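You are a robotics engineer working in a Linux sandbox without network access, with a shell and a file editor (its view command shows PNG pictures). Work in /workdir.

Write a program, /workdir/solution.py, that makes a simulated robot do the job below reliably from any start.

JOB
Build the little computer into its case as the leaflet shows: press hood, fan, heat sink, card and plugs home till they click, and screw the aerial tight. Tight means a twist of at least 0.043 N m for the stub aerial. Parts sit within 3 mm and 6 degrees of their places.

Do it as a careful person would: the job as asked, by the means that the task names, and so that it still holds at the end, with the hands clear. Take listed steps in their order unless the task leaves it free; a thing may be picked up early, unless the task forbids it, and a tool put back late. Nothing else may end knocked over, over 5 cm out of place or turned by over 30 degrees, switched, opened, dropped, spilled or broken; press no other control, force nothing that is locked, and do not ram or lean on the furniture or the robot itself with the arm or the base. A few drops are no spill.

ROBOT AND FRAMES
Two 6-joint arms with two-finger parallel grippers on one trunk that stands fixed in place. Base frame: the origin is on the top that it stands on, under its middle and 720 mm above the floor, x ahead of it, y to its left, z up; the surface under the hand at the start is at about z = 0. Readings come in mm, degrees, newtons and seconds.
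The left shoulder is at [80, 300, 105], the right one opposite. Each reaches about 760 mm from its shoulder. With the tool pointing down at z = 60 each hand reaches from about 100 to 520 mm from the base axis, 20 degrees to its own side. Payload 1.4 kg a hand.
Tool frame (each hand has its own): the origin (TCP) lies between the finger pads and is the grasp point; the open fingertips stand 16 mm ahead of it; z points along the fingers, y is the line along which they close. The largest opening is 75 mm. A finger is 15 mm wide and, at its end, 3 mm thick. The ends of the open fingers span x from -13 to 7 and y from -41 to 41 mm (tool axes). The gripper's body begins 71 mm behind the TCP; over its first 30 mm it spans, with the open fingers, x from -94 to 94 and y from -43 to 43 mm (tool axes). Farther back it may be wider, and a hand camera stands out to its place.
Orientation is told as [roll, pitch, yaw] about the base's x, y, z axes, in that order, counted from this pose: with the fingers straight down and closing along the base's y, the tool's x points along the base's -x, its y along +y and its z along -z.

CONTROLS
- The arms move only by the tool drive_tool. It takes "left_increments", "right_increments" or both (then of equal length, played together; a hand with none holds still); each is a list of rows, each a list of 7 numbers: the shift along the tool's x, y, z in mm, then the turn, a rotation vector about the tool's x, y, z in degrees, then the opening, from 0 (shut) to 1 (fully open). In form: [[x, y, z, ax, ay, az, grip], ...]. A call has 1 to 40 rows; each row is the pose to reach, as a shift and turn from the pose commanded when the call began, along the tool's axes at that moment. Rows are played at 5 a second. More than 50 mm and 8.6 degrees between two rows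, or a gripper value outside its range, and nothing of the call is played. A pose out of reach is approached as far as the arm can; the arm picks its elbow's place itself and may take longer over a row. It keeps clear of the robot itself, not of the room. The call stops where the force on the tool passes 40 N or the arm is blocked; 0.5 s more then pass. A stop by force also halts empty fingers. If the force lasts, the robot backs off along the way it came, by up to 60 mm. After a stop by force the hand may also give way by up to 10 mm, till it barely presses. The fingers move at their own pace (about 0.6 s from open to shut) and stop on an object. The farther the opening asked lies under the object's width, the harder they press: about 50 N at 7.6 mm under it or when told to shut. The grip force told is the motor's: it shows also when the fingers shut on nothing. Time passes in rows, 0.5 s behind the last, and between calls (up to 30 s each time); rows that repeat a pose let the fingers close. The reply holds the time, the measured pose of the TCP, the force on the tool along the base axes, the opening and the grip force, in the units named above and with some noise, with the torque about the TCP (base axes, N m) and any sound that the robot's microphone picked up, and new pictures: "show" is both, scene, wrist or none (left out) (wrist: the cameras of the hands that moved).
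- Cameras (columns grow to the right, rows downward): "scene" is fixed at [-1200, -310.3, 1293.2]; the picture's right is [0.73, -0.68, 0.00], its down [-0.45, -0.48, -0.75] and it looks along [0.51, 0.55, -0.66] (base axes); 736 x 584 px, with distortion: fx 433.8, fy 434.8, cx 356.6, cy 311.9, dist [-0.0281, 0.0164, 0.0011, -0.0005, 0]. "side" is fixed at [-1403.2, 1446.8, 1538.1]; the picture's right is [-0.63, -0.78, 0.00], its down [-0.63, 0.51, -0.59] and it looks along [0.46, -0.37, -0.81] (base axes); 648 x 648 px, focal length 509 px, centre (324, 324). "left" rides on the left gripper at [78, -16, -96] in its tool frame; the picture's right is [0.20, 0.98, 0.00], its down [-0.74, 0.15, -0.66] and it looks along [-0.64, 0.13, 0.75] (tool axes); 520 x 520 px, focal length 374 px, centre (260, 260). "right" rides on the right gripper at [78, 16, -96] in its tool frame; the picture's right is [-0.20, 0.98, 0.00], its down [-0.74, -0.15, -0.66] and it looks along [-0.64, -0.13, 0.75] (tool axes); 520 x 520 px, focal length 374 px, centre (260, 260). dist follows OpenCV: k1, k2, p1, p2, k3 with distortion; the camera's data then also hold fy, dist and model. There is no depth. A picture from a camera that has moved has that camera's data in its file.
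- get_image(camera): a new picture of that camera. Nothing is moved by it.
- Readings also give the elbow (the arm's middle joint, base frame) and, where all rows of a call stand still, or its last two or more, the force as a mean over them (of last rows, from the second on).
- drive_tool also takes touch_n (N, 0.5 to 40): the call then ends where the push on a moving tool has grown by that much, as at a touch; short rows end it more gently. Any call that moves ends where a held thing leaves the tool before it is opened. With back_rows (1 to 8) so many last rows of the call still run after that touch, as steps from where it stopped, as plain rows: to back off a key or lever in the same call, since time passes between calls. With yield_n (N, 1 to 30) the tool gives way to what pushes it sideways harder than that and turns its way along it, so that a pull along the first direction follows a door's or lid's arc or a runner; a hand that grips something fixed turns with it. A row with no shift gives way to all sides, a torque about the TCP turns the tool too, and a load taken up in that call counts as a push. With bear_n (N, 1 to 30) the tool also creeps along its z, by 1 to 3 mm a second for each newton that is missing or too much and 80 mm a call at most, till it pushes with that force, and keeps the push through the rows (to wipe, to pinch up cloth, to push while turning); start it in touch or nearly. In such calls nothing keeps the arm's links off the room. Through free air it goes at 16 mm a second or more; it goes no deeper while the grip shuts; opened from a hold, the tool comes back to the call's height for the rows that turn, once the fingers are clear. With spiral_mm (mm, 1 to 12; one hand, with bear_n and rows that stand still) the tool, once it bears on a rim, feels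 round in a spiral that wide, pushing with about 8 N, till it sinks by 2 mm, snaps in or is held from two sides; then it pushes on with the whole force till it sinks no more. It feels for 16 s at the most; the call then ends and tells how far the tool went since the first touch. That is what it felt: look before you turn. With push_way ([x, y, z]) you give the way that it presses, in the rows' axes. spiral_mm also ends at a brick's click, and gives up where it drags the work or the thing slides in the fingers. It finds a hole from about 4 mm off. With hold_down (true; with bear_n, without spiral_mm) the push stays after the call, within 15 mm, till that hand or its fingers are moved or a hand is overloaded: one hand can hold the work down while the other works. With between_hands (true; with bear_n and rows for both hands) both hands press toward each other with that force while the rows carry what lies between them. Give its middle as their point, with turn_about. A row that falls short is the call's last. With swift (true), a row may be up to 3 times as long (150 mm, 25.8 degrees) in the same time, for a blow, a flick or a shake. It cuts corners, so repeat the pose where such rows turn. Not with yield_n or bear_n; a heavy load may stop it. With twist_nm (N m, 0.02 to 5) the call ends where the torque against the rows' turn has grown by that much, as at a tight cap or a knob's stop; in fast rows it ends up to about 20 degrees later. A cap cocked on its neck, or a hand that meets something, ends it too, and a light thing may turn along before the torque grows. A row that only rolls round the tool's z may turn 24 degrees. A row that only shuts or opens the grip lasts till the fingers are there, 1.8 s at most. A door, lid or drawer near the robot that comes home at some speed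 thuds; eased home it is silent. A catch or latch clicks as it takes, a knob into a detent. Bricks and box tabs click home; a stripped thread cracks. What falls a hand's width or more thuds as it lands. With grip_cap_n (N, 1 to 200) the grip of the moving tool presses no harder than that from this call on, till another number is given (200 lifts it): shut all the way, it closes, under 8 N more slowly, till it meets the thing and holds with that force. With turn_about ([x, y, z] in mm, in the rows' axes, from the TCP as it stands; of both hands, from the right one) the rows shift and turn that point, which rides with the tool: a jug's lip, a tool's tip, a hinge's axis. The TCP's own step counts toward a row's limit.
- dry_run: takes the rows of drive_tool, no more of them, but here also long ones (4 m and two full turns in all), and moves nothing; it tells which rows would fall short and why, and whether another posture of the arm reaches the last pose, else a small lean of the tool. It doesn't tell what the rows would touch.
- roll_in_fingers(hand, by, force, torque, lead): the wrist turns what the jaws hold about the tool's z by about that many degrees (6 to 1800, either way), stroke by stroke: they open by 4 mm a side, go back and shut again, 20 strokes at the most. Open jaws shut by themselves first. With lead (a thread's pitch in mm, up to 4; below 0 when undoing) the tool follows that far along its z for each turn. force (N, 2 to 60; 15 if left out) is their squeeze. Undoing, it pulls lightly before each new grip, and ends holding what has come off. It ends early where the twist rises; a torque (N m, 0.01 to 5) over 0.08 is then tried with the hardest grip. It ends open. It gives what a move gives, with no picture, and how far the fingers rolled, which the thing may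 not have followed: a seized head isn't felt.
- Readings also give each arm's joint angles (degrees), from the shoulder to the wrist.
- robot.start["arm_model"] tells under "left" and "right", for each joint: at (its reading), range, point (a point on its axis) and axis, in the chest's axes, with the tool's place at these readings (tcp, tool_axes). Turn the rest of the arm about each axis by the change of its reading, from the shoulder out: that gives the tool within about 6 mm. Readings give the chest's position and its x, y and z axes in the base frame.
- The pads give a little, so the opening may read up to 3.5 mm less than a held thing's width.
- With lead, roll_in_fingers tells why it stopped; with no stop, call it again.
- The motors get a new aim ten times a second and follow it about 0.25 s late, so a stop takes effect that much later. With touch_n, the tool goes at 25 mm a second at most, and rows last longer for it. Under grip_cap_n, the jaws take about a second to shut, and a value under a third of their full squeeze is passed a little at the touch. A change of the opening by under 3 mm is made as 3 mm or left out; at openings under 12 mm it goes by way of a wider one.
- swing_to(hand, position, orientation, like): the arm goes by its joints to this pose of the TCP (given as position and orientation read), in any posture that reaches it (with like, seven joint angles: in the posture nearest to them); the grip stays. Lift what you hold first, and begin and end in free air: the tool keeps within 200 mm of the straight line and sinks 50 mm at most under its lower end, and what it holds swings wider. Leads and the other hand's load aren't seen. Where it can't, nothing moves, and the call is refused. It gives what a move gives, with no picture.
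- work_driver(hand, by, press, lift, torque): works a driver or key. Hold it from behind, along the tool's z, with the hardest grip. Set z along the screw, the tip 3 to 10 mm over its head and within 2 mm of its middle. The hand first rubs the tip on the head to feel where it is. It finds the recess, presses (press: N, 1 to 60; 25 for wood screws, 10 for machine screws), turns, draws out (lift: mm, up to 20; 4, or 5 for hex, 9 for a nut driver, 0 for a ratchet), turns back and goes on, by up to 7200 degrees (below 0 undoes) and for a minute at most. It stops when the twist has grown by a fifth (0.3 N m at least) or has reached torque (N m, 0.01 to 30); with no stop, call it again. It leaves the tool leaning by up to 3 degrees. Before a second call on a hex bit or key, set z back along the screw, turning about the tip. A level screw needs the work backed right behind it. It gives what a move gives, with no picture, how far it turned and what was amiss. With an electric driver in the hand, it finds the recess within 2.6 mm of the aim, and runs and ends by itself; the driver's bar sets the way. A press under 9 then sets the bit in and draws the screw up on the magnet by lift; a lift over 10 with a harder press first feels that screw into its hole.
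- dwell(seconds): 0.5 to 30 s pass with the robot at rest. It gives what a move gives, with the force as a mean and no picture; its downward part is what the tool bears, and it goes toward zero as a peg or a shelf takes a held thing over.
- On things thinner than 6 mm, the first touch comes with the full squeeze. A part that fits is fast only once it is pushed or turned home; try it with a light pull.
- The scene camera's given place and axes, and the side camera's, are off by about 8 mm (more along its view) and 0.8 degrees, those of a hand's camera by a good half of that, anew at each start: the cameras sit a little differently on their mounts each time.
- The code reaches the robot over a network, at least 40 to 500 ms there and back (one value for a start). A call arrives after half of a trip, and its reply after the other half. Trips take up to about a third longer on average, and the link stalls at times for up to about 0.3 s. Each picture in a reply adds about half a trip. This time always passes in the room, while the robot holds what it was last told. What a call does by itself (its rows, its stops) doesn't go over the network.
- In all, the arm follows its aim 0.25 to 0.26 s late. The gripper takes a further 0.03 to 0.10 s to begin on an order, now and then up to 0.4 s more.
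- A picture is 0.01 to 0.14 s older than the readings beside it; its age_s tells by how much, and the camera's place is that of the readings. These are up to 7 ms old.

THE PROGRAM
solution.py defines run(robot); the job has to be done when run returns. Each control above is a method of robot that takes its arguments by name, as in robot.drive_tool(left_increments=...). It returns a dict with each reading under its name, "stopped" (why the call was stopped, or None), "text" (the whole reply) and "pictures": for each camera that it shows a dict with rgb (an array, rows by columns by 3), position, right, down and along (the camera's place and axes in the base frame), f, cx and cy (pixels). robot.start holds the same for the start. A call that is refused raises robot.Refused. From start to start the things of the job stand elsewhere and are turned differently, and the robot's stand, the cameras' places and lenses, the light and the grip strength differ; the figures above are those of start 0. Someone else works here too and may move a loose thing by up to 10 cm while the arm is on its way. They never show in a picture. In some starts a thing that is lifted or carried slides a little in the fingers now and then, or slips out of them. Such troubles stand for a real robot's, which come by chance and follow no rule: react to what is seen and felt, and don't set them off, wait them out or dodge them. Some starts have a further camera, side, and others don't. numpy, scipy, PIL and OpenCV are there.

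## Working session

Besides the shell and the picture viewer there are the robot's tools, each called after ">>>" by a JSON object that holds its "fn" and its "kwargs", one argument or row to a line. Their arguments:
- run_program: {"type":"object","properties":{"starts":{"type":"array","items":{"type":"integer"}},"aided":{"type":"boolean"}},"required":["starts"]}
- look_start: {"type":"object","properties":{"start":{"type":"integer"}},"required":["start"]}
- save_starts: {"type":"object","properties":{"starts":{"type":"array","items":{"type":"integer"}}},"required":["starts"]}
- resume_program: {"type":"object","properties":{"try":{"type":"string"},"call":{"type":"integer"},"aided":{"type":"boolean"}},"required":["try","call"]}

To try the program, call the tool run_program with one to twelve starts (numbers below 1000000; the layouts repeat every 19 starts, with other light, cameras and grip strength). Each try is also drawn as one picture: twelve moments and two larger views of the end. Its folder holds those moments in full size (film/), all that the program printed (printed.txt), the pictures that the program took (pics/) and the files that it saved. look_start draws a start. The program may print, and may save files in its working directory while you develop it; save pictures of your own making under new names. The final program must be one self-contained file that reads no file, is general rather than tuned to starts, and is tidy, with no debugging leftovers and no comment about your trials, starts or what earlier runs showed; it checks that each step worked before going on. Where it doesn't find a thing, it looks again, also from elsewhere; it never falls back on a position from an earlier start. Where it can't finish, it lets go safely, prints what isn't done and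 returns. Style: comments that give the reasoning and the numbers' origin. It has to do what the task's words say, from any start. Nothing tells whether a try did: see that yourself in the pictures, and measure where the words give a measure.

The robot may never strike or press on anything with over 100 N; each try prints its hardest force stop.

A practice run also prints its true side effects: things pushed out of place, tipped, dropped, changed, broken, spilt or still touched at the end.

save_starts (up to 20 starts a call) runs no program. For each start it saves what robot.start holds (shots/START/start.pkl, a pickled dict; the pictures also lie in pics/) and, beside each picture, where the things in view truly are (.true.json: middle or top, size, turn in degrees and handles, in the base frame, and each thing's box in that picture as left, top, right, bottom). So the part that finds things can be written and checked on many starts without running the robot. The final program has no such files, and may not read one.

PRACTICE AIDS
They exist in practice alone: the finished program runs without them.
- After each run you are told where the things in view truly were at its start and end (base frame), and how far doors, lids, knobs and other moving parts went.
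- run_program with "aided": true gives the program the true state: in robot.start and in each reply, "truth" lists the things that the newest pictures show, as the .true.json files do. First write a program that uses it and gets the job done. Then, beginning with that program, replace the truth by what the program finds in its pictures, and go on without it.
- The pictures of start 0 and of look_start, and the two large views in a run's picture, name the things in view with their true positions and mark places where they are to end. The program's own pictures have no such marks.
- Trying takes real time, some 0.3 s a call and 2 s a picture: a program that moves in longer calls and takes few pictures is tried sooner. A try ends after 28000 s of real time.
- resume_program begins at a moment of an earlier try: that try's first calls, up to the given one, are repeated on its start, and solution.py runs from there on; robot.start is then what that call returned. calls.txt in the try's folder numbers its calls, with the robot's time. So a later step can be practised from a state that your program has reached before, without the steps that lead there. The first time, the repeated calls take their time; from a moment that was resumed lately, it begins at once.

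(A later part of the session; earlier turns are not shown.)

```bash
cd /workdir; cat src/p4_cell.py
```

```text
# ---------------------------------------------------------------------------------------------
# The parts, in the leaflet's order.

@dataclass
class Part:
    name: str
    shape: Shape
    host: str = None      # what it goes onto ...
    seat: tuple = None    # ... and where, in the host's frame
    turns: tuple = (0,)   # the yaws in which it fits there
    clear: float = 0.0    # how far over its seat it is well clear of everything
    lead: float = 0.0     # how far over its seat it stays when it misses its pins, socket or stud
    caught: float = 0.0   # how far it must have sunk to be pressed; sink, card and stick hardly sink unpressed
    play: float = 0.7     # how well it is lined up: about half of what its chamfers catch
    holds: tuple = ()     # x, y, height of the fingertips, yaw of the closing line from y, width
    clicks: bool = True
    rest: float = 0.0     # how far over its seat it is let go
    inward: tuple = (0, 0)  # how far beside its seat it passes the rim of the hood's window


HALVES, QUARTERS, ROUND = (0, 180), (0, 90, 180, 270), tuple(range(0, 360, 30))
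PARTS = {part.name: part for part in (
    Part("base", base_shape()),
    Part("holder", holder_shape()),
    # The board lies too flat to take by its edges: its two USB sockets make a handle.
    Part("board", board_shape(), "base", (0, 0, 15.9), (0,), 22, 6.5, 3.7, 0.8,
         ((22, -9.5, 7, 0, 25.7), (22, -8.5, 6.5, 90, 16)), clicks=False),
    Part("heat sink", sink_shape(), "board", (-18, -8, 1.9), QUARTERS, 19, 4, 4, 0.55, ((0, 0, 5, 0, 22), (0, 0, 5, 90, 22))),
    Part("card", card_shape(), "board", (-14, 19, 1.9), HALVES, 21, 5.5, 5.5, 0.6, ((0, 0, 14, 0, 4.7), (0, 0, 15, 90, 33))),
    Part("hood", hood_shape(), "base", (0, 0, 10), (0,), 24, 8, 5.5, 0.9, ((0, 0, 24, 0, 58.7),)),
    Part("fan", fan_shape(), "hood", (-18, -8, 37.8), QUARTERS, 21, 5.3, 3.7, 0.55, ((0, 0, 4, 0, 34), (0, 0, 4, 90, 34))),
    Part("aerial", aerial_shape(), "board", (26, 18, 8.7), ROUND, 28, 7, 4.2, 0.6,
         tuple((0, 0, 41, yaw, 10.8) for yaw in ROUND[:6]), clicks=False, rest=3, inward=(0, -2.5)),
    Part("receiver", plug_shape(49.3), "board", (22.05, 0, 2.9), HALVES, 28, 11, 8, 0.6, ((0, 0, 35, 90, 18), (0, 0, 35, 0, 8.5)), inward=(1.5, 0)),
    Part("stick", plug_shape(57.3), "board", (22.05, -17, 2.9), HALVES, 28, 11, 10.7, 0.6, ((0, 0, 43, 90, 18), (0, 0, 43, 0, 8.5)), inward=(1.5, 0)),
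)}
IN_HOLDER = {"aerial": (30.2, 20, 11.8), "receiver": (28, -20, 12), "stick": (-28, -20, 12)}
OTHER = {"left": "right", "right": "left"}
TIPS = np.array([-1.5, 0, 16])  # the middle of the fingers' ends, in the tool's frame
PADS = np.array([-1.5, 0, 10])  # the middle of the patch that holds a part
# The robot itself: a mast that leans back from a round foot, and the two arms' stands.
TRUNK = (Shape().turned((0, 0), [(0, 104), (60, 104)]).turned((0, 0), [(60, 80), (100, 80)])
         .hull([level(circle(46), (-2, 0), 100), level(circle(46), (-90, 0), 600)])
         .turned((60, 300), [(0, 70), (100, 70)]).turned((60, -300), [(0, 70), (100, 70)]).done(6))


# ---------------------------------------------------------------------------------------------
# The robot at its table: seeing, and getting about.

class Cell:
    GOOD = 0.45            # the least score of a true fit; false ones of small shapes reach 0.4
    FAIR = 0.33            # enough for a held part and the dark aerial: they often stand against something as dark
    OVERHEAD = 80          # the things about that are not modelled are lower than this
    PARKED = np.array([-15, -10, 104, 80, 90, 0])  # high up and drawn in
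    # Maps of the table have cells of 5 mm, with these middles.
    MAP = np.stack(np.meshgrid(np.arange(-200, 801, 5.0), np.arange(-900, 901, 5.0), indexing="ij"), -1)
    # How a part may move in the fingers, in the tool's axes: as they shut, and as it is pressed.
    CLOSING = (0.4, 1.5, 0.3, 1, 0.7, 1.5)
    PRESSED = (0.25, 0.2, 0.5, 0.4, 1, 0.3)

    def __init__(self, robot):
        self.robot = robot
        self.arms = {side: Arm(robot, side) for side in ("left", "right")}
        self.belief = Belief(self.arms)
        self.held = {side: None for side in self.arms}
        self.seated = []
        self.stirred = set()  # held parts that may have moved in the fingers since they were measured
        self.fallen = {}      # loose parts that may lie any way up, and whether each is propped on something
        self.clutter = np.full(self.MAP.shape[:2], -np.inf)  # how high unknown things may stand

    def known(self):
        return [name for name in PARTS if name in self.belief.parent]

    def picture(self, side):
        """The picture that came with the arm's last move, or else a new one."""
        arm = self.arms[side]
        if side not in arm.reply["pictures"]:
            arm.reply["pictures"] = self.robot.get_image(camera=side)["pictures"]
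        self.belief.moved(side)
        return Picture(arm.reply["pictures"][side])

    def hiders(self, side, but):
        """What may hide a shape from this camera, each grown by the doubt about its place."""
        to_eye = inv(self.belief.where(side + " eye"))
        things = [(PARTS[name].shape, to_eye @ self.belief.where(name), 0.3) for name in self.known() if name != but]
        opening = self.arms[side].opening + (3 if self.held[side] == but else 0)  # the pads sink into a held part
        return things + [(hand_shape(round(opening)), to_eye @ self.belief.where(side), 0.8)]

    def see_fingers(self, side, picture):
        """The open fingers show how the camera sits on its hand."""
        at, slopes = self.belief.relative(side + " eye", side)
        fit = picture.search(hand_shape(self.arms[side].opening), at, slopes @ self.belief.cov @ slopes.T, [])
        if fit.score > 0.5:
            self.belief.learn(side + " eye", side, fit, np.diag(np.square((0.3, 0.3, 0.3, 0.5, 0.5, 0.5))))
        return fit.score > 0.5

    def in_fingers(self, name, spread):
        to_part = adjoint(inv(self.belief.local[name]) @ pose(PADS))
        return to_part @ np.diag(np.square(spread)) @ to_part.T

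    def on_table(self, name, spread):
        """The covariance of a loose part whose middle is in doubt by so much, in the table's axes."""
        at = self.belief.local[name]
        to_part = adjoint(inv(at) @ pose(carry(at, PARTS[name].shape.middle)))
        return to_part @ np.diag(np.square(spread)) @ to_part.T

    def play_of(self, name):
        """How the part may have got away from where it is believed to be, as a covariance."""
        parent, at = self.belief.parent[name], self.belief.where(name)
        if parent in self.arms:
            # It slides down, and turns about the closing line as far as its weight has a lever.
            tool = self.belief.where(parent)
            lever = np.cross(carry(at, PARTS[name].shape.middle) - carry(tool, PADS), tool[:3, 1])[2]
            down = np.r_[at[2, :3], 0, 0, 0]
            return self.in_fingers(name, (0.4, 0.3, 0.4, 0.7, 0.7 + 0.25 * abs(lever), 0.7)) + 16 * np.outer(down, down)
        if name in self.fallen:
            return self.on_table(name, (4, 4, 1, 3, 3, 4) if self.fallen[name] else (5, 5, 0.1, 0.2, 0.2, 5))
        return np.diag(np.square((6, 6, 0.1, 0.05, 0.05, 4) if parent == "table" else (1, 1, 2, 1.5, 1.5, 2)))

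    def floor_of(self, name, at):
        """A fit's least error. Rounded edges and highlights shift an outline by some 0.2 mm, which
        on a small part looks like a large change of distance or tilt."""
        shape = PARTS[name].shape
        ray = (inv(at)[:3, 3] - shape.middle) * 0.25 / shape.radius
        floor = np.diag(np.square([0.1] * 3 + [np.degrees(0.15 / shape.radius)] * 3))
        floor[:3, :3] += np.outer(ray, ray)
        floor[5, 5] += 1e4 * (PARTS[name].turns == ROUND)  # nothing shows a round part's yaw
        to_origin = adjoint(pose(shape.middle))
        return to_origin @ floor @ to_origin.T * (3 if self.belief.parent[name] in self.arms else 6 if name in self.fallen else 1)

    def escapes(self, name):
        """Larger moves than play_of allows: a held part swings about the closing line, and one in
        the holder may have been tipped till it leans on its socket or peg, at 12 degrees."""
        if self.belief.parent[name] in self.arms:
            local = self.belief.local[name]
            return [inv(local) @ about(PADS, (0, angle, 0)) @ local for angle in range(-56, 57, 7)]
        tips = [tip for tip in itertools.product(range(-12, 13, 6), repeat=2) if norm(tip) < 14]
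        return [about(np.array([0, 0, 3]), (*tip, 0)) for tip in tips] if self.belief.parent[name] == "holder" else []

    def see_wide(self, picture, name, at, cov, others, fit):
        """Searches further afield, and takes a clearly better fit to mean that the part has moved."""
        belief, shape = self.belief, PARTS[name].shape
        mover = "base" if name in self.seated else name  # what is in its place moves only with the case
        held = belief.parent[name] in self.arms
        moves, play = self.escapes(name) if fit.score < (self.FAIR if held else 0.55) else [], self.play_of(mover)
        if moves:
            play = play + (self.in_fingers(name, (2, 0, 0, 0, 3, 0)) if held else np.diag([0, 0, 0, 4, 4, 0]))
        across = adjoint(belief.relative(name, mover)[0])
        found = [(picture.search(shape, at @ move, cov + across @ play @ across.T, others), move) for move in [np.eye(4)] + moves]
        wide, move = max(found, key=lambda pair: pair[0].score)
        # A held part that has not moved is found within 2.3 pixels; a small slide is in reach of the first fit too.
        slid = held and picture.apart(shape, at, fit.at) > 2.5
        if wide.score < max(fit.score + (-0.03 if slid else 0.07), self.GOOD) or wide.pixels < 0.6 * fit.pixels or picture.apart(shape, at, wide.at) < 1.5:
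            return fit
        belief.local[name] = belief.local[name] @ move
        belief.loosen(mover, play)
        self.stirred.add(name)
        print("   WIDE", name)  #D
        return wide

    def see(self, side, picture, name):
        """Measures a part. Tells whether it is there, or None if too little of its place is in view."""
        belief, shape, eye = self.belief, PARTS[name].shape, side + " eye"
        at, slopes = belief.relative(eye, name)
        cov, others = slopes @ belief.cov @ slopes.T, self.hiders(side, name)
        held, shown = self.held[side] == name, picture.shown(shape, at, others)
        share = shown / max(picture.shown(shape, at, others[-1:] if held else []), 1)
        self.last = name, NO_FIT, others, at  #D
        if shown < 80:
            return None
        fit = picture.search(shape, at, cov + np.diag([0.04] * 6), others, keep=2)
        # Partly hidden, a small part can be taken for one that is further off and tilted.
        measurable = share > 0.85 or not held
        doubtful = fit.score < 0.75 or held and picture.apart(shape, at, fit.at) > 2.5
        if doubtful and measurable and (name not in self.seated or name == "hood"):
            fit = self.see_wide(picture, name, at, cov, others, fit)
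        self.last = name, fit, others, at  #D
        if fit.score < (self.FAIR if held or name == "aerial" else self.GOOD):
            return False if share > 0.3 else None
        # A held part shows the same side in every picture: a second look would only repeat the errors.
        if not held or name in self.stirred and measurable:
            belief.learn(eye, name, fit, self.floor_of(name, at))
            self.stirred.discard(name)
        return True

    def look(self, side, *names):
        """Measures the parts in a new picture; returns what see tells of each."""
        picture = self.picture(side)
        return [self.see(side, picture, name) for name in names]

    def obstacles(self, but=()):
        loads = self.held.values()
        return [(PARTS[name].shape, self.belief.where(name)) for name in self.known()
                if name not in but and name not in loads] + [(TRUNK, np.eye(4))]

    def cells(self, points):
        index = np.round((points[..., :2] - self.MAP[0, 0]) / 5).astype(int)
        return tuple(np.moveaxis(np.clip(index, 0, np.subtract(self.MAP.shape[:2], 1)), -1, 0))

    def intrusion(self, points):
        """How deep the points may reach into unknown things."""
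        return (self.clutter[self.cells(points)] - points[:, 2]).max()

    def is_free(self, side, way, floor, wary):
        """Whether the hand and its load keep over the floor, and 12 mm clear of all, at these joint angles."""
        moving = [(hand_shape(round(self.arms[side].opening)), np.eye(4))]
        if self.held[side]:
            moving.append((PARTS[self.held[side]].shape, self.belief.local[self.held[side]]))
        things = self.obstacles() + [(hand_shape(75), self.belief.where(OTHER[side]))]
        for joints in way:
            tool = self.belief.tool_at(side, joints)
            for shape, local in moving:
                at = tool @ local
                points = carry(at, shape.sparse)
                if points[:, 2].min() < floor or wary and self.intrusion(points) > -10:
                    return False
                if any(gap(shape, at, other, other_at, 12) < (12 if wary else 3) for other, other_at in things):
                    return False
        return True

    def climb(self, side, joints, height, slant=False):
        """Joint angles up from these, until the tool is at this height. Far out, the wrist's
        range ends, and the tool leans."""
        way, tool = [joints], self.belief.tool_at(side, joints)
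        rise = height - tool[2, 3]
        for up in np.linspace(0, rise, int(np.ceil(rise / 25)) + 1)[1:] if rise > 1 else ():
            joints = self.belief.joints_for(side, raised(tool, up, slant), joints, margin=4)
            if joints is None:
                break
            way.append(joints)
        return way

    def leg(self, side, joints, height):
        """The climb at either end of a route. A hand leans to get into a tight or far place,
        and best leaves it along its fingers, where nothing is in the way of that."""
        if self.belief.tool_at(side, joints)[2, 2] > -0.99:
            way = self.climb(side, joints, height, slant=True)
            if self.is_free(side, way[1:], 0, True):
                return way
        return self.climb(side, joints, height)

    def route(self, side, end):
        """A way to these joint angles: up, across at the least height that is free, and down.
        It is given as the stops between which all joints move evenly."""
        arm, refusals = self.arms[side], 0
        far = norm(arm.tool[:2, 3] - arm.forward(end)[:2, 3]) > 40
        floor = self.OVERHEAD if far else 10
        for wary, height in itertools.product((True, False), range(100 if far else 40, 280, 20)):
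            up, down = self.leg(side, arm.joints, height), self.leg(side, end, height)[::-1]
            if not self.is_free(side, [up[-1], down[0]], floor, wary):
                continue
            middle = (up[-1] + down[0]) / 2
            # Straight, drawn in, further out, or by the arm's own side.
            for bend in ([], [middle + (0, -15, 8, 0, 0, 0)], [middle + (0, 12, -16, 0, 0, 0)], [np.r_[self.PARKED[:5], middle[5]]]):
                across = [up[-1]] + bend + [down[0]]
                if min(map(arm.slack, bend), default=1) > 0 and self.is_free(side, arm.through(across, 25), floor, wary):
                    # The arm runs 0.25 s behind and would cut the corners: it waits a row at each.
                    stops = up[1:] + up[1:][-1:] + across[1:] + down[:-1][:1] + down[1:]
                    if arm.passes([arm.forward(joints) for joints in arm.through([arm.aimed()] + stops)]):
                        return stops
                    refusals += 1
            if refusals > 7:
                break
        raise Trouble(f"no free way for the {side} arm")

    def play(self, side, stops, last=(), **options):
        """Moves through the stops, then plays the rows last."""
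        arm = self.arms[side]
        if not arm.follow(arm.through([arm.aimed()] + stops) + list(last), **options):
            raise Trouble(f"the {side} arm was stopped: {arm.reply['stopped'] or 'out of reach'}")

    def reach(self, side, goal, lean=2.0, margin=1):
        """Joint angles for a pose. To keep them so far from their limits, the tool may lean so much about its foot."""
        joints, aim = self.belief.joints_for(side, goal), goal
        if joints is None or self.arms[side].slack(joints) < margin - 0.5:
            joints = self.arms[side].guess(goal) if joints is None else joints
            for _ in range(2):
                joints = self.belief.joints_for(side, aim, joints, margin)
                if joints is None:
                    break
                aim = pose(carry(goal, self.foot(side)) - carry(self.belief.tool_at(side, joints), self.foot(side))) @ aim
        if joints is None or norm(diff(goal, self.belief.tool_at(side, joints))[3:]) > lean:
            raise Trouble(f"the {side} arm cannot reach {goal[:3, 3].round()}")
        return joints

    def above(self, side, goal, rise, slant):
        """Joint angles from which the hand sees the goal, and can come down to it."""
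        return self.climb(side, self.reach(side, goal), max(goal[2, 3] + rise + 15, 100), slant)[-1]

    def travel(self, side, joints, **options):
        self.play(side, self.route(side, joints), [joints] * 2, **options)

    def park(self, side):
        if np.abs(self.arms[side].joints - self.PARKED).max() > 5:
            self.travel(side, self.PARKED)

    def foot(self, side):
        """The point of the tool that comes down first: under the held part, or the fingertips."""
        return self.belief.local[self.held[side]][:3, 3] if self.held[side] else TIPS

    def land(self, side, joints, slant=False, **options):
        """A short, exact move; or a plain one, where the robot itself leaves no room for the run-up."""
        arm = self.arms[side]
        rows = arm.landing(joints, self.foot(side))
        if not arm.passes([arm.forward(q) for q in rows]):
            return self.glide(side, self.belief.tool_at(side, joints), **options)
        rise = self.belief.where(side)[2, 3] - self.belief.tool_at(side, rows[0])[2, 3]
        stops = self.climb(side, joints, self.belief.tool_at(side, joints)[2, 3] + rise, slant)[:0:-1] if rise > 15 else []
        self.play(side, stops + rows[:1], rows[1:], exact=True, **options)

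    def rows_through(self, side, poses):
        arm = self.arms[side]
        way = [arm.joints]
        for goal in poses:
            joints = self.belief.joints_for(side, goal, way[-1], margin=2)
            way.append(way[-1] if joints is None else joints)
        return list(arm.leading(np.array(way)))

    def line_to(self, side, goal, stride):
        start = self.belief.where(side)
        shift = diff(start, goal)
        count = int(np.ceil(max(norm(shift[:3]) / stride, norm(shift[3:]) / 4, 1)))
        return self.rows_through(side, [start @ step(shift * (i + 1) / count) for i in range(count)])

    def glide(self, side, goal, stride=8, **options):
        """A straight move at close quarters."""
        rows = self.line_to(side, goal, stride)
        self.play(side, rows[:1], rows[1:] + rows[-1:] * 2, **options)

    def bear(self, side, rows, **options):
        """Plays rows in touch with something, where the joints' lag tells nothing of the aim."""
        arm = self.arms[side]
        return arm.drive([arm.forward(joints) for joints in arm.through([arm.aimed()] + rows)], **options)
```

```bash
cd /workdir; cat src/p5_find.py src/p5z_seek.py
```

```text
# ---------------------------------------------------------------------------------------------
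# Finding things. Colours are given as Picture.tint gives them: a mean, and how widely it varies.

TABLE = (0, 0, 0), (0.06, 0.08, 0.7)
GREY = (-0.12, 0.29, -0.3), (0.07, 0.1, 0.45)
DARK = (-0.12, 0.27, -0.6), (0.12, 0.15, 0.6)
YELLOW = (-0.05, -0.4, 0.3), (0.1, 0.25, 0.5)
PURPLE = (0.06, 0.48, -0.3), (0.12, 0.13, 0.5)
TEAL = (-0.78, 0.27, 0), (0.25, 0.11, 0.7)
COPPER = (0.38, -0.1, -0.1), (0.18, 0.15, 0.6)
ORANGE = (0.55, -0.37, -0.1), (0.17, 0.23, 0.6)
GREEN = (-0.62, -0.08, -0.3), (0.28, 0.22, 0.7)
RED = (0.97, 0.08, -0.3), (0.23, 0.23, 0.7)
WOOD = (0.15, -0.06, 0), (0.07, 0.09, 0.5)
WHITE = (-0.1, 0.22, 0.85), (0.08, 0.12, 0.4)
COLOURS = {"board": [PURPLE], "heat sink": [COPPER], "card": [GREEN, DARK], "hood": [TEAL],
           "fan": [ORANGE, DARK], "aerial": [DARK], "receiver": [WHITE], "stick": [RED]}


def dots(xs, ys):
    return np.array(list(itertools.product(xs, ys)), float)


def rim(width, depth):
    return np.delete(dots((-width / 2, 0, width / 2), (-depth / 2, 0, depth / 2)), 4, 0)


# How each thing looks from above: a colour, a height, and where at that height it shows.
PATTERNS = {
    "base": ((GREY, 10, rim(134, 84)), (YELLOW, 10, dots((-26.3, 26.3), [-38.5])), (TABLE, 0, rim(175, 125))),
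    "holder": ((RED, 66, dots((-33, -23), [-20])), (WOOD, 12, rim(92, 62)), (TABLE, 0, rim(135, 105))),
    "board": ((PURPLE, 2, rim(74, 46)), (TABLE, 0, rim(108, 76))),
    "heat sink": ((COPPER, 16, dots((-6, 0, 6), (-6, 0, 6))), (TABLE, 6, circle(56, 8))),
    "card": ((GREEN, 23, dots((-12, -4, 4, 12), [0])), (DARK, 10, dots((-8, 8), [0])),
             (TABLE, 12, dots((-28, 28), [0])), (TABLE, 12, dots((-10, 10), (-20, 20)))),
    "hood": ((TEAL, 38, np.r_[dots((-50, 3, 50), (-22, 0, 22)), dots((-35, -18), [18])]), (TABLE, 25, rim(150, 100))),
    "fan": ((ORANGE, 13, circle(9, 4)), (DARK, 15, rim(27, 27)), (TABLE, 6, circle(70, 8))),
}


class Finder(Cell):
    GRID = 2.5    # of the search for a pattern
    FOUND = 0.3   # the least merit of a sighting; other things and the leaflet's drawings stay under it
    # Postures that look down from about 380 mm. The hand hides a third of each picture, so they
    # overlap well; a second round looks from elsewhere. A wall may stand beside the table, so they
    # keep within 150 mm of the shoulder's side, and the outer ones serve only work that lies out there.
    ROUNDS = ([(45, -20, 105, 75, 50, 90), (22, -20, 105, 75, 50, 100), (0, -20, 105, 82, 50, 90), (-15, -20, 105, 82, 70, 90),
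               (-15, -30, 112, 82, 70, 110), (60, -20, 105, 82, 130, -110), (30, -30, 112, 82, 110, -110)],
              [(30, -20, 105, 75, 50, 110), (0, -20, 105, 75, 50, 110), (-15, -20, 105, 75, 70, 110),
               (75, -20, 105, 82, 130, -90), (45, -20, 105, 82, 130, -90), (15, -20, 105, 82, 115, -90)])
    OUTER = [(turn, -20, 105, 75, 55, 90) for turn in (-45, -75, -105)]

    def __init__(self, robot):
        super().__init__(robot)
        self.merits = dict.fromkeys(PARTS, 0.0)  # of each thing's best sighting; 0 while it is to be found

    def hosts(self, name):
        """What the part stands on, from the table up."""
        parent = self.belief.parent.get(name, "holder" if name in IN_HOLDER else "table")
        return self.hosts(parent) + [parent] if parent in PARTS else []

    def root(self, name):
        return (self.hosts(name) + [name])[0]

    def match_pattern(self, side, picture, name):
        """How well a thing's pattern fits somewhere on the table (0 to 1), and where."""
        eye = self.belief.where(side + " eye")
        centre = eye[:2, 3] - eye[:2, 2] * eye[2, 3] / eye[2, 2]
        steps, pad = self.GRID * np.arange(-170, 171), 46
        places = centre + np.stack(np.meshgrid(steps, steps, indexing="ij"), -1)
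        size, layers, best = len(steps) - 2 * pad, [], (0.0, None)
        for colour, height, points in PATTERNS[name]:
            seen = carry(inv(eye), np.dstack([places, np.full(places.shape[:2], height)]))
            layers.append((picture.sample(picture.likeness(colour), picture.project(seen)) * picture.inside(seen), points))
        for yaw in range(0, 360 // len(PARTS[name].turns), 10):
            total = 1
            for layer, points in layers:
                shifts = np.round(points @ flat(yaw=yaw)[:2, :2].T / self.GRID).astype(int) + pad
                total = total * sum(layer[i:i + size, j:j + size] for i, j in shifts) / len(points)
            i, j = np.unravel_index(total.argmax(), total.shape)
            if total[i, j] > best[0]:
                best = total[i, j], flat(*places[i + pad, j + pad], 0, yaw)
        return best[0] ** (1 / len(layers)), best[1]

    def sight(self, side, picture, name):
        """Looks for a thing anywhere in the picture, by colour first and then by its edges."""
        belief, shape, eye = self.belief, PARTS[name].shape, side + " eye"
        likeness, guess = self.match_pattern(side, picture, name)
        if likeness < 0.45:
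            return
        # The guess lies on the right ray whatever the camera's error: only distance and tilt are in doubt.
        table, slopes = belief.relative(eye, "table")
        slopes, at = adjoint(inv(guess)) @ slopes, table @ guess
        doubt, ray = np.diag(slopes @ belief.cov @ slopes.T), np.r_[unit(inv(at)[:3, 3]), 0, 0, 0]
        cov = np.diag([16, 16, 0.1, doubt[3], doubt[4], (300 / shape.radius) ** 2]) + 1.5 * doubt[2] * np.outer(ray, ray)
        others = self.hiders(side, name)[-1:] + [(PARTS[rider].shape, at @ belief.relative(name, rider)[0], 3)
                                                for rider in self.known() if name in self.hosts(rider)]
        turns = HALVES if name in ("hood", "board") else (0,)  # their patterns hardly tell their ends apart
        fit = max((picture.search(shape, at @ flat(yaw=turn), cov, others) for turn in turns), key=lambda fit: fit.score)
        merit, same = likeness * fit.score, False
        print(f"   sight {name} {likeness:.2f} {fit.score:.2f}", (belief.where(eye) @ fit.at)[:3, 3].round())  #D
        if merit < self.FOUND:
            return
        if self.merits[name]:
            seen = min((fit.at @ flat(yaw=turn) for turn in PARTS[name].turns), key=lambda m: abs(diff(table @ belief.where(name), m)[5]))
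            apart = diff(table @ belief.where(name), seen)
            same = norm(apart[:2]) < 12 + 3.5 * np.sqrt(doubt[0] + doubt[1]) and abs(apart[5]) < 20
        if same:
            fit = picture.fit(shape, seen, seen, cov, others, (1, 0.8))
        elif merit > self.merits[name]:
            self.stand_on_table(name, inv(table) @ fit.at, 60)
        else:
            return
        belief.learn(eye, name, fit, 2 * self.floor_of(name, fit.at))
        self.merits[name] = max(self.merits[name], merit)

    def stand_on_table(self, name, at, doubt):
        yaw = np.degrees(np.arctan2(at[1, 0], at[0, 0]))
        self.belief.put(name, "table", flat(*at[:2, 3], 0, yaw), (doubt, doubt, 0.3, 0.15, 0.15, doubt / 2))
        self.fallen.pop(name, None)
        for plug, place in IN_HOLDER.items():
            if name == "holder" and plug not in self.belief.parent:
                self.belief.put(plug, "holder", flat(*place), (0.5, 0.5, 0.3, 0.7, 0.7, 1.5))

    def wanted(self):
        """The things that stand upright on the table by themselves, or may do so."""
        loose = [name for name in PATTERNS if self.belief.parent.get(name, "table") == "table"]
        return [name for name in loose if name not in self.fallen or not self.merits[name]]

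    def span(self, beyond):
        """The y so far beyond the outermost things. Only near them is there sure to be table; a wall has its colour too."""
        ys = [self.belief.where(name)[1, 3] for name in self.known()]
        return min(ys) - beyond, max(ys) + beyond

    def sweep(self, side, postures):
        """Looks for the things from each posture; returns what map_clutter needs of each view."""
        views = []
        self.park(OTHER[side])
        for joints in np.array(postures, float):
            self.travel(side, joints, grip=0, show="wrist")
            picture = self.picture(side)
            self.robot.note("survey", side=side)  #D
            views.append((side, self.arms[side].joints, Lens(self.arms[side].reply["pictures"][side]), picture.bare()))
            for name in self.wanted():
                self.sight(side, picture, name)
        return views

    def survey(self):
        """Sweeps both hand cameras over the table, to find the things and the room between them."""
        views = []
        self.merits = {name: min(merit, self.FOUND) for name, merit in self.merits.items()}
        for postures in self.ROUNDS:
            views += self.sweep("left", postures) + self.sweep("right", postures)
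            aside = self.belief.where("base")[1, 3] if self.merits["base"] else 0
            if abs(aside) > 200:
                views += self.sweep("left" if aside > 0 else "right", self.OUTER)
            if all(self.merits[name] for name in self.wanted()):
                break
        self.map_clutter(views)

    def map_clutter(self, views):
        """Wherever no view shows bare table and no known thing stands, something else does. It is
        taken to rise from its rim as steeply as the leaflets on their stands."""
        floor = np.dstack([self.MAP, np.zeros(self.MAP.shape[:2])])
        votes = np.zeros(self.MAP.shape[:2])
        for side, joints, lens, mask in views:
            mount, on_hand = self.belief.local[side + " eye"], carry(inv(self.belief.tool_at(side, joints)), floor)
            seen = carry(inv(mount), on_hand)
            in_view = lens.inside(seen)
            in_view[in_view] = ~hand_shape(0).hides(mount[:3, 3], on_hand[in_view], 4)
            # Each thing hides some table behind it, so a view of bare table counts for more.
            votes += in_view * (3.0 * lens.sample(mask, lens.project(seen), cv2.INTER_NEAREST) - 1)
        bare = np.uint8(votes > 0)
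        for name in self.known():
            outline = cv2.convexHull(np.int32(np.transpose(self.cells(carry(self.belief.where(name), PARTS[name].shape.sparse))[::-1])))
            cv2.fillConvexPoly(bare, outline, 1)
            cv2.polylines(bare, [outline], True, 1, 5)
        covered = cv2.morphologyEx(1 - bare, cv2.MORPH_OPEN, np.ones((2, 2)))
        # The leaflets stand well ahead and face the robot: all along their sides they rise with x from their foot.
        rows = np.arange(len(covered))[:, None]
        foot = np.maximum.accumulate(np.where(cv2.morphologyEx(covered, cv2.MORPH_OPEN, np.ones((25, 25))), 0, rows))
        depth = 5 * np.maximum(cv2.distanceTransform(covered, cv2.DIST_L2, 3), (rows - foot) * (self.MAP[foot, 0, 0] > 250))
        self.clutter = np.where(covered, np.minimum(20 + 1.3 * depth, 200), -np.inf)


# ---------------------------------------------------------------------------------------------
# Finding a part that has fallen: it may lie any way up, or lean on something.

class Search:
    """One picture, searched for a part in any pose. Poses are to the camera."""

    def __init__(self, picture, eye, part, others):
        self.picture, self.eye, self.part, self.shape, self.others = picture, eye, part, part.shape, others
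        self.colours = [picture.likeness(colour) for colour in COLOURS[part.name]]

    def hidden(self, points, things):
        return np.any([shape.hides(inv(at)[:3, 3], carry(inv(at), points), 2) for shape, at, _ in things], 0)

    def weight(self, at, pixels):
        """What a match of the edges is worth: more for long edges with the right colours between them,
        less for a pose in the air or in the table, and little for one behind or inside another thing."""
        inner = carry(at, 0.4 * self.shape.middle + 0.6 * self.shape.sparse)
        tints = np.concatenate([self.picture.sample(colour, self.picture.project(inner)[None]) for colour in self.colours])
        tint = min(tints.max(0).mean() + 0.1, 0.6) * (1 + tints.max(1).min()) / 2
        grounded = np.interp(self.shape.heights(self.eye @ at)[0], (-25, -5, 5, 50), (0.5, 1, 1, 0.7))
        hidden = self.hidden(carry(at, self.shape.middle[None]), self.others[:-1]).any()
        return np.sqrt(pixels) * tint * grounded * (0.3 if hidden else 1)

    def evidence(self, fit):
        return (fit.score - 0.3) * self.weight(fit.at, fit.pixels) if fit.score else 0.0

    def rate(self, at, reach):
        k = self.picture.visible(self.shape, at, self.others)
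        votes, at = self.picture.slide(self.shape, at, np.diag([1, 1, 1, 1e-6, 1e-6, 1e-6]), k, reach, 80)
        return votes * self.weight(at, self.picture.lines(self.shape, at, k)[3].sum()), at

    def patches(self):
        """The places up to 330 mm away, on the table or on a known thing, that show one of the part's colours."""
        pixels, half = dots(*(range(10, size - 5, 10) for size in self.picture.size)), min(self.shape.high - self.shape.low) / 2
        rays = np.c_[(pixels - self.picture.centre) / self.picture.focal, np.ones(len(pixels))]
        points = rays * ((half - self.eye[2, 3]) / np.minimum(rays @ self.eye[2, :3], -0.2))[:, None]
        likeness = self.picture.sample(cv2.blur(np.max(self.colours, 0), (15, 15)), pixels[None])[0]
        likeness *= (norm(points) < 330) & ~self.hidden(points, self.others[-1:])
        while likeness.max() > 0.4:
            near = norm(points - points[likeness.argmax()]) < max(self.shape.radius, 25)
            nearer = np.outer(np.arange(1, 0.6, -0.02), np.average(points, 0, likeness * near))
            yield carry(self.eye, nearer[self.hidden(nearer, self.others).argmin()]) - (0, 0, half)
            likeness *= ~near

    def lying(self):
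        """The part flat on the table on each of its faces, at yaws that move its ends by about 5 mm."""
        distinct, stride = 360 // len(self.part.turns), min(int(300 / self.shape.radius), 12)
        faces = [(pose(turn=(tilt, 0, 0)), distinct) for tilt in (0, 180)]
        faces += [(pose(turn=(90, 0, 0)) @ flat(yaw=roll), 360) for roll in range(0, distinct, 90)]
        return [flat(yaw=yaw) @ self.shape.resting(face) for face, yaws in faces for yaw in range(0, yaws, stride)]

    def leaders(self, rated, count):
        """The best few poses that differ from each other."""
        kept, middle = [], pose(self.shape.middle)
        for merit, at in sorted(rated, key=lambda pair: -pair[0]):
            if len(kept) < count and all((norm(diff(other @ middle, at @ middle).reshape(2, 3)) > (6, 12)).any() for _, other in kept):
                kept.append((merit, at))
        return kept

    def best(self):
        """Slides each flat pose over each patch; the best are tilted in ever finer steps, and then fitted."""
        lying, turns = self.lying(), [unit(np.array(turn)) for turn in itertools.product((-1, 0, 1), repeat=3) if any(turn)]
        rated = [self.rate(inv(self.eye) @ pose(place) @ at, int(15 + self.shape.radius)) for place in self.patches() for at in lying]
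        for angle, count in ((14, 8), (10, 6), (5, 5), (2.5, 4)):
            rated = self.leaders(rated, count)
            for _, at in list(rated):
                middle = carry(at, self.shape.middle)
                rated += [self.rate(move @ at, 8) for move in [about(middle, angle * turn) for turn in turns] + [pose(middle * s) for s in (-0.05, 0.05)]]
        fits = [self.near(at, 2, 5) for _, at in self.leaders(rated, 4)]
        self.fits = sorted(fits + [NO_FIT], key=lambda fit: -self.evidence(fit))  #D
        return max(fits, key=self.evidence, default=NO_FIT)

    def near(self, at, shift, turn):
        """The best fit within about so many mm and degrees of a pose."""
        ray, to_origin = np.r_[unit(inv(at)[:3, 3] - self.shape.middle), 0, 0, 0], adjoint(pose(self.shape.middle))
        cov = np.diag(np.repeat([shift ** 2, turn ** 2], 3)) + 36 * np.outer(ray, ray)
        return self.picture.search(self.shape, at, to_origin @ cov @ to_origin.T, self.others)


class Seeker(Finder):
    SIGN = 2.3  # the least evidence that is worth a second look; true sightings give 2.7 to 12

    def __init__(self, robot):
        super().__init__(robot)
        self.missed = set()  # the things that have been missed before

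    def middle_of(self, name):
        return carry(self.belief.where(name), PARTS[name].shape.middle)

    def lay(self, name, at):
        """Takes a part to lie at about this pose. One with nothing beside it to lean on must lie
        flat on the table, which tells its distance far better than its size in a picture does."""
        shape = PARTS[name].shape
        low, bed = shape.heights(at)[0], shape.settled(at)
        alone = all(gap(shape, bed, *other, 3) >= 3 for other in self.obstacles([name]))
        self.fallen[name] = low > (12 if alone else 6) or norm(diff(at, bed)[3:]) > (25 if alone else 7)
        at = flat(z=0 if low > 6 else -low) @ at if self.fallen[name] else bed
        if PARTS[name].turns == ROUND:  # with its x level, as the fingers must close
            at = at @ flat(yaw=np.degrees(np.arctan2(-at[2, 0], at[2, 1])))
        self.belief.put(name, "table", at, np.zeros(6))
        self.belief.loosen(name, self.on_table(name, (8, 8, 6 if low > 6 else 2.5, 6, 6, 6) if self.fallen[name] else (8, 8, 0.3, 0.5, 0.5, 6)))

    def fall(self, name):
        """Notes that a part has got away from where it was."""
        self.lay(name, flat(*self.middle_of(name)[:2]) @ PARTS[name].shape.resting(pose(turn=(90, 0, 0))))
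        self.merits[name] = 0.0

    def lose(self, name, why=None):
        """Notes that a thing has to be looked for. A part that is missed again may have been knocked over."""
        name = self.root(name)
        if name in self.missed and name in COLOURS:
            self.fall(name)
        self.missed.add(name)
        self.merits[name] = 0.0
        return Missing(why or f"the {name} is not where it was")

    def peer(self, point, turn):
        """Brings a hand to look at a point, turned so far from the way its arm points. Returns which, or None."""
        outward = {side: point[:2] - arm.points[0, :2] for side, arm in self.arms.items()}
        for side, height, lean in itertools.product(sorted(outward, key=lambda side: norm(outward[side])), (110, 160), (0, 15, 30, -15, 45)):
            bearing = np.degrees(np.arctan2(*outward[side][::-1]))
            try:
                joints = self.reach(side, flat(*point[:2], 0, bearing) @ pose(turn=(0, -lean, 0)) @ flat(z=height, yaw=turn) @ DOWN, 2, 3)
                if joints[1] < -35 or not self.is_free(side, [joints], 40, True):  # folded further back, the arm is cramped
                    continue
                self.park(OTHER[side])
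                stops = self.route(side, joints)
            except Trouble:
                continue
            self.play(side, stops, [joints] * 2, grip=1, show="wrist")
            return side
        return None

    def examine(self, name, point, turn):
        """Searches a view of this point, and any sign of the part from two more sides: one view may
        mistake its ends. Returns the pose that all views bear out best, after the sum of their evidence."""
        searches, guesses = [], []
        for aside in (turn, 65, -65):
            side = self.peer(point, aside)
            if side:
                search = Search(self.picture(side), self.belief.where(side + " eye"), PARTS[name], self.hiders(side, name))
                fit = search.best()
                self.robot.spotted(search, fit)  #D
                searches.append(search)
                if search.evidence(fit) > self.SIGN:
                    guesses.append(search.eye @ fit.at)
            if not guesses:
                return 0.0, None
            point = carry(guesses[0], PARTS[name].shape.middle)
        sums = [sum(search.evidence(search.near(inv(search.eye) @ at, 4, 4)) for search in searches) * 3 / max(len(searches), 2) for at in guesses]
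        print("  examined", np.round(sums, 1), [(carry(at, PARTS[name].shape.middle).round(), round(tilt_of(at))) for at in guesses])  #D
        return max(sums), guesses[np.argmax(sums)]

    def seek(self, name, turn):
        """Looks for a part from close by, in rings round its last place; a fall takes it up to 250 mm."""
        last, (right, left), best = self.middle_of(name)[:2], self.span(100), (0.0, None)
        rings = np.clip(last + np.r_[circle(220, 6, turn), circle(440, 12, turn)], (100, right), (480, left))
        for i, point in enumerate([last, *rings]):
            best = max(best, self.examine(name, point, turn), key=lambda found: found[0])
            # Clear evidence ends the search at once; weaker must stay the best for a while.
            if best[0] > max(10.5 - 0.4 * i, 3.2 * self.SIGN):
                break
        else:
            return
        self.lay(name, best[1])
        for aside in (65, -65):
            side = self.peer(self.middle_of(name), aside)
            if side:
                self.look(side, name)
        self.merits[name], at = self.FOUND, self.belief.where(name)
        print("FOUND", name, self.middle_of(name).round(), round(tilt_of(at)), PARTS[name].shape.heights(at)[0].round(1), self.robot.truth(name))  #D
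        if tilt_of(at) < 4 and not self.fallen[name]:
            self.stand_on_table(name, at, 5)

    def locate(self, name):
        """Looks for the part and the base while one of them is missing: by turns all over the
        table and round the part's last place. A fallen part is most likely there."""
        for attempt in range(6):
            missing = [thing for thing in ("base", self.root(name)) if not self.merits[thing] and thing not in self.held.values()]
            if not missing:
                return
            if attempt == 5:
                raise Lost(f"the {missing[0]} is nowhere to be seen")
            if missing == [name] and name in self.known() and (name not in PATTERNS or (name in self.fallen) != attempt % 2):
                self.seek(name, (0, 30, -30)[attempt % 3])
            else:
                self.survey()
```

```bash
cd /workdir; cat src/p6_plan.py
```

```text
# ---------------------------------------------------------------------------------------------
# Choosing a hand and a hold.

@dataclass(eq=False)
class Hold:
    side: str
    grasp: np.ndarray  # the tool in the part's frame
    width: float
    flaw: float = 0.0  # what speaks against it in itself

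    @property
    def lean(self):
        """The angle between the fingers and the part's way down."""
        return 180 - tilt_of(self.grasp)

    def hand(self, spare=0):
        return hand_shape(min(round(self.width + spare), 75))


@dataclass
class Plan:
    merit: float
    hold: Hold
    host: str         # what the part is put on ...
    seat: np.ndarray  # ... and where


class Planner(Seeker):
    EASY = 12.0   # the slack that leaves nothing to wish for, where a part has to be lined up
    SPARE = 14    # how much wider than a part the fingers open to take it
    HOVER = 4.5   # how far over its pins, socket or stud a part is lined up
    LEANING = 0.2  # the ease that a degree of lean costs, in taking and again in pressing
    # A closer look may change the joints' angles by up to this much; the arm should have room for most of it.
    SWAY = np.array([(a, 0, 0, 0, b, 0) for a in (1.3, -1.3) for b in (2.5, -2.5)]
                    + [(0, 1.3, 2, 2.5, 0, 0), (0, -1.3, 2, 2.5, 0, 0), (0, 1.3, -2, -2.5, 0, 0)])

    def __init__(self, robot):
        super().__init__(robot)
        self.hold = None  # the last one that was taken
        self.failed = []  # the holds that went wrong with the present part

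    def holds(self, part):
        # Beyond 35 degrees of lean the gripper's body or its camera would come down on the table.
        # Short of that, a hold 4 mm higher may get them over a neighbour.
        leans = [(0, 0)] + [(sign * lean, up) for lean, up in ((10, 0), (20, 0), (28, 0), (35, 0), (26, 4), (30, 4)) for sign in (1, -1)]
        for side, (x, y, z, yaw, width), flip, (lean, up) in itertools.product(self.arms, part.holds, HALVES, leans):
            # A leaning finger's end dips by half its width times the sine.
            tips = flat(x, y, z + up + 6.3 * abs(np.sin(np.radians(lean))), yaw + flip)
            yield Hold(side, tips @ DOWN @ pose(turn=(0, lean, 0)) @ pose(-TIPS), width, flaw=up)

    def rescues(self, part, at):
        """The holds from any side, for a part that lies at this pose. Low ones just touch what it lies on."""
        floor = part.shape.heights(at)[0] - 0.5
        for (x, y, z, yaw, width), flip, lean in itertools.product(part.holds, HALVES, range(-175, 180, 7)):
            tool = at @ flat(x, y, z + 6, yaw + flip) @ DOWN @ pose(turn=(0, lean, 0)) @ pose(-PADS)
            sunk = max(floor - carry(tool, TIPS + level(oblong(12.6, width + self.SPARE), 0, 0))[:, 2].min(), 0)
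            holds = [Hold(side, inv(at) @ raised(tool, sunk), width) for side in self.arms]
            hand = holds[0].hand(self.SPARE)
            if tilt_of(tool) > 125 and sunk < 8 and gap(hand, holds[0].grasp, part.shape, np.eye(4), 2) > 1:
                yield from holds

    def present_hold(self):
        return Hold(self.hold.side, inv(self.belief.local[self.held[self.hold.side]]), self.hold.width)

    def blame(self, hold):
        """What speaks against a hold: its flaw, its lean, and that it or one like it has gone wrong."""
        likes = [norm(diff(old.grasp, hold.grasp)[3:]) for old in self.failed if old.side == hold.side]
        return hold.flaw + self.LEANING * hold.lean + np.interp(likes, (0, 40), (7, 0)).sum()

    def ease(self, part, hold, at, rise, spare, enough=6.0):
        """How well the hand stands with the part at this pose, and rise over it: 0 at best, and minus
        infinity where it cannot. It wants enough slack in each joint (degrees) and half as much room (mm)."""
        arm, tool, least = self.arms[hold.side], at @ hold.grasp, enough
        hands = hold.hand(), hold.hand(spare)
        if hands[1].heights(tool)[0] < min(part.shape.heights(at)[0], 0) - 1.5:
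            return -np.inf
        for up in (rise, 0):
            joints = self.belief.joints_for(hold.side, raised(tool, up))
            least = min(least, arm.slack(joints) - 1)
            if least <= 0:
                return -np.inf
        least = min(least, (158 - joints[2]) / 3)  # a tightly folded arm is near its own stand
        least = min(least, 2 * min(gap(hand, tool, *other, 8) for other in self.obstacles([part.name]) for hand in hands) - 1)
        # The map takes shadows for things too, so it only speaks against a pose, and rules none out.
        return least - enough - 0.4 * max(self.intrusion(carry(tool, hands[1].sparse)) + 8, 0) if least > 0 else -np.inf

    def hidden(self, part, hold, at):
        """The share of the held part that other things hide from the hand's camera at this pose."""
        eye, points = (at @ hold.grasp @ self.belief.local[hold.side + " eye"])[:3, 3], carry(at, part.shape.sparse)
        return np.any([other.hides(carry(inv(m), eye), carry(inv(m), points)) for other, m in self.obstacles([part.name])], 0).mean()

    def is_loose(self, part):
        return self.belief.parent[part.name] == "table"

    def clearing(self, part, hold, at):
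        """How far the hand must rise from a hold for its fingers to be 8 mm over the part at this pose."""
        return part.shape.heights(at)[1] + 8 - carry(at @ hold.grasp, TIPS)[2]

    def gets_there(self, hold, at, rise, slant, sway):
        """Asks the arm whether it can come to work on a part at this pose, and from rise over it.
        Only the arm knows how near it comes to its own stand, the mast and the other arm."""
        side, arm, goal = hold.side, self.arms[hold.side], at @ hold.grasp

        def passes(stops, way=()):
            return arm.passes([arm.forward(q) for q in arm.through([arm.aimed()] + stops, 150, 25) + list(way)])

        try:
            top, hover = self.above(side, goal, rise, slant), self.reach(side, raised(goal, rise, slant), 25, 5)
            way = np.vstack([hover, hover + sway * self.SWAY, self.reach(side, goal) + sway * self.SWAY])
            way = np.clip(way, arm.limits[0] + 1, arm.limits[1] - 1)
            # A route takes long to find, so first the straight way is tried, if it is open.
            return (passes([top], way) or not passes([top])) and passes(self.route(side, top), way)
        except Trouble:
            return False

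    def takes(self, part):
        """The holds by which the part can be taken as it stands, with their merits, the best first."""
        if part.name in self.held.values():
            return [(0.0, self.present_hold())]
        at = self.belief.where(part.name)
        holds = self.rescues(part, at) if part.name in self.fallen else self.holds(part)
        takes = [(self.ease(part, hold, at, 20, self.SPARE) - self.blame(hold), hold) for hold in holds]
        return sorted((take for take in takes if take[0] > -np.inf), key=lambda take: -take[0])

    def seatings(self, part, takes):
        """The plans that put the part in its place by one of these holds, the best first."""
        plans = []
        for (merit, hold), turn in itertools.product([take for take in takes if take[1].lean < 38], part.turns):
            seat = flat(*part.seat, turn)
            ease = self.ease(part, hold, self.belief.where(part.host) @ seat, part.clear, 6, self.EASY)
            if ease > -np.inf:
                hidden = self.hidden(part, hold, self.belief.where(part.host) @ flat(z=part.clear) @ seat)
                plans.append(Plan(merit + ease - self.LEANING * hold.lean - 20 * hidden, hold, part.host, seat))
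        return sorted(plans, key=lambda plan: -plan.merit)

    def rest_for(self, part, hold):
        """The most upright attitude in which this hold can set the part on the table. None if, let go
        so, it would not tip onto its foot, or from upside down at least onto its side."""
        shape, tilt = part.shape, tilt_of(self.belief.where(part.name))
        foot = np.abs(shape.points[shape.points[:, 2] < 0.5, :2]).max(0).min()
        most = 0.7 * np.degrees(np.arctan2(foot, shape.middle[2])) if tilt < 103 else min(tilt - 15, 110)
        for angle in sorted(range(-180, 180, 3), key=abs):
            at = shape.resting(pose(turn=angle * hold.grasp[:3, 1]))
            if abs(angle) > most and part.name not in self.held.values():
                break
            if hold.hand(7).heights(at @ hold.grasp)[0] > -1:
                return at
        return None

    def free_spots(self, part, rest):
        """Places and yaws on the table with 15 mm of bare table round the part resting so, the nearest first."""
        things, spots = self.obstacles([part.name]), dots(range(120, 461, 30), np.arange(*self.span(40), 30))
        spots = spots[norm(np.abs(spots) - (60, 300)) > 170]
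        size = np.ptp(carry(rest, part.shape.points), axis=0) + 30
        floor = level(dots(*(np.linspace(-s / 2, s / 2, int(s / 8) + 2) for s in size[:2])), (0, 0), 0)
        for spot, yaw in itertools.product(spots[np.argsort(norm(spots - self.middle_of(part.name)[:2]))], range(0, 360, 30)):
            at = flat(*spot, 0, yaw)
            if self.intrusion(carry(at, floor)) < 0 and all(gap(part.shape, at @ rest, *other, 20) >= 20 for other in things):
                yield at

    def relays(self, part, firsts, seconds, rest):
        """Plans that set the part down by one of the first holds, where it comes to rest so that
        one of the second holds can take it; each with that hold and pose. They come as the spots do, the
        easy ones at once and the others at the end."""
        others = []
        for spot in self.free_spots(part, rest) if firsts and seconds else ():
            puts = [(self.ease(part, hold, spot @ at, 25, 7), merit, hold, spot @ at) for merit, hold, at in firsts]
            puts = [put for put in puts if put[0] > -5]
            takes = [(self.ease(part, hold, spot @ rest, 20, self.SPARE), merit, hold) for merit, hold in seconds if puts]
            for (put, merit, hold, at), (take, second_merit, second) in itertools.product(puts, takes):
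                relay = Plan(merit + put + take + second_merit, hold, "table", at), second, spot @ rest
                if relay[0].merit > firsts[0][0] + seconds[0][0] - 1:
                    yield relay
                elif take > -5:
                    others.append(relay)
        yield from sorted(others, key=lambda other: -other[0].merit)

    def best_plan(self, part, sway):
        """A wrist rolls only 118 degrees each way, so a part that fits one way round may have to be
        set down and taken again; that is also worth it for much more ease. A fallen part is taken
        with a lean toward its top and set down with the opposite lean, which turns it by up to 90 degrees."""
        here = self.belief.where(part.name)

        @functools.cache
        def can_take(hold):
            return self.held[hold.side] or self.gets_there(hold, here, self.clearing(part, hold, here), self.is_loose(part), sway)

        def can_put(plan):
            return self.gets_there(plan.hold, self.belief.where(plan.host) @ plan.seat, part.clear, False, sway)

        def first(count, items, test):
            return list(itertools.islice(filter(test, items), count))

        takes = self.takes(part)
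        direct = next((plan for plan in self.seatings(part, takes) if can_take(plan.hold) and can_put(plan)), None)
        if direct and (direct.merit > -10 or part.name in IN_HOLDER):
            return direct
        rest, seconds = part.shape.resting(np.eye(4)), []
        firsts = first(3, (take + (self.rest_for(part, take[1]),) for take in takes), lambda take: take[2] is not None and can_take(take[1]))
        if firsts:
            seatings = self.seatings(part, [(-self.blame(hold), hold) for hold in self.holds(part)])
            seconds = [(plan.merit, plan.hold) for plan in first(4, seatings, can_put)]
        elif part.name in self.fallen:  # no hand can lean far enough here, so it is laid elsewhere first
            rest = part.shape.resting(here)
            firsts = first(3, (take + (rest,) for take in takes), lambda take: can_take(take[1]))
            rescues = [hold for hold in self.rescues(part, rest) if hold.hand().heights(rest @ hold.grasp)[0] > -1.5]
            seconds = [(0.0, hold) for hold in first(8, sorted(rescues, key=lambda hold: hold.lean), lambda hold: self.rest_for(part, hold) is not None)]
        for relay, second, at in itertools.islice(self.relays(part, firsts, seconds, rest), 40):
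            if direct and relay.merit < direct.merit + 4:
                break
            if can_put(relay) and self.gets_there(second, at, self.clearing(part, second, at), True, sway):
                return relay
        return direct

    def choose(self, part):
        for side in self.arms:
            self.park(side)
        best = None
        for sway, cost in ((0.7, 0), (0.35, 3), (0.1, 7)):
            plan = self.best_plan(part, sway)
            if plan and (not best or plan.merit - cost > best.merit):
                best = Plan(plan.merit - cost, plan.hold, plan.host, plan.seat)
                print("SWAY", sway)  #D
            if best and best.merit > -12 - cost:
                break
        return best

    def choose_drag(self, part):
        """A hold with the fingertips on top of the part, and a shift toward open table. None if there is none."""
        at, things, options = self.belief.where(part.name), self.obstacles([part.name]), []
        top = flat(*self.middle_of(part.name)[:2], part.shape.heights(at)[1] + 1)

        def room(shift):
            there = pose(shift) @ at
            return min(gap(part.shape, there, *thing, 60) for thing in things) - 2 * max(self.intrusion(carry(there, part.shape.sparse)), 0)

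        shifts = [shift for shift in level(circle(120, 12), 0, 0) if min(room(shift / 4), room(shift / 2)) > min(room(0 * shift), 5) - 1]
        for side, yaw, lean in itertools.product(self.arms, range(0, 360, 30), (0, 20, -20, 35, -35)):
            hold = Hold(side, inv(at) @ top @ flat(yaw=yaw) @ DOWN @ pose(turn=(0, lean, 0)) @ pose(-TIPS), 0)
            merit = self.ease(part, hold, at, 20, 0) - self.blame(hold)
            for shift in shifts if merit > -np.inf else ():
                eases = [self.ease(part, hold, pose(shift * share) @ at, 20, 0) for share in (0.5, 1)]
                options.append((merit + min(eases) + room(shift) / 4, hold, shift))
        for merit, hold, shift in sorted(options, key=lambda option: -option[0])[:30]:
            if merit > -np.inf and all(self.gets_there(hold, pose(shift * share) @ at, 10, True, 0.35) for share in (0, 1)):
                return hold, shift
        return None
```

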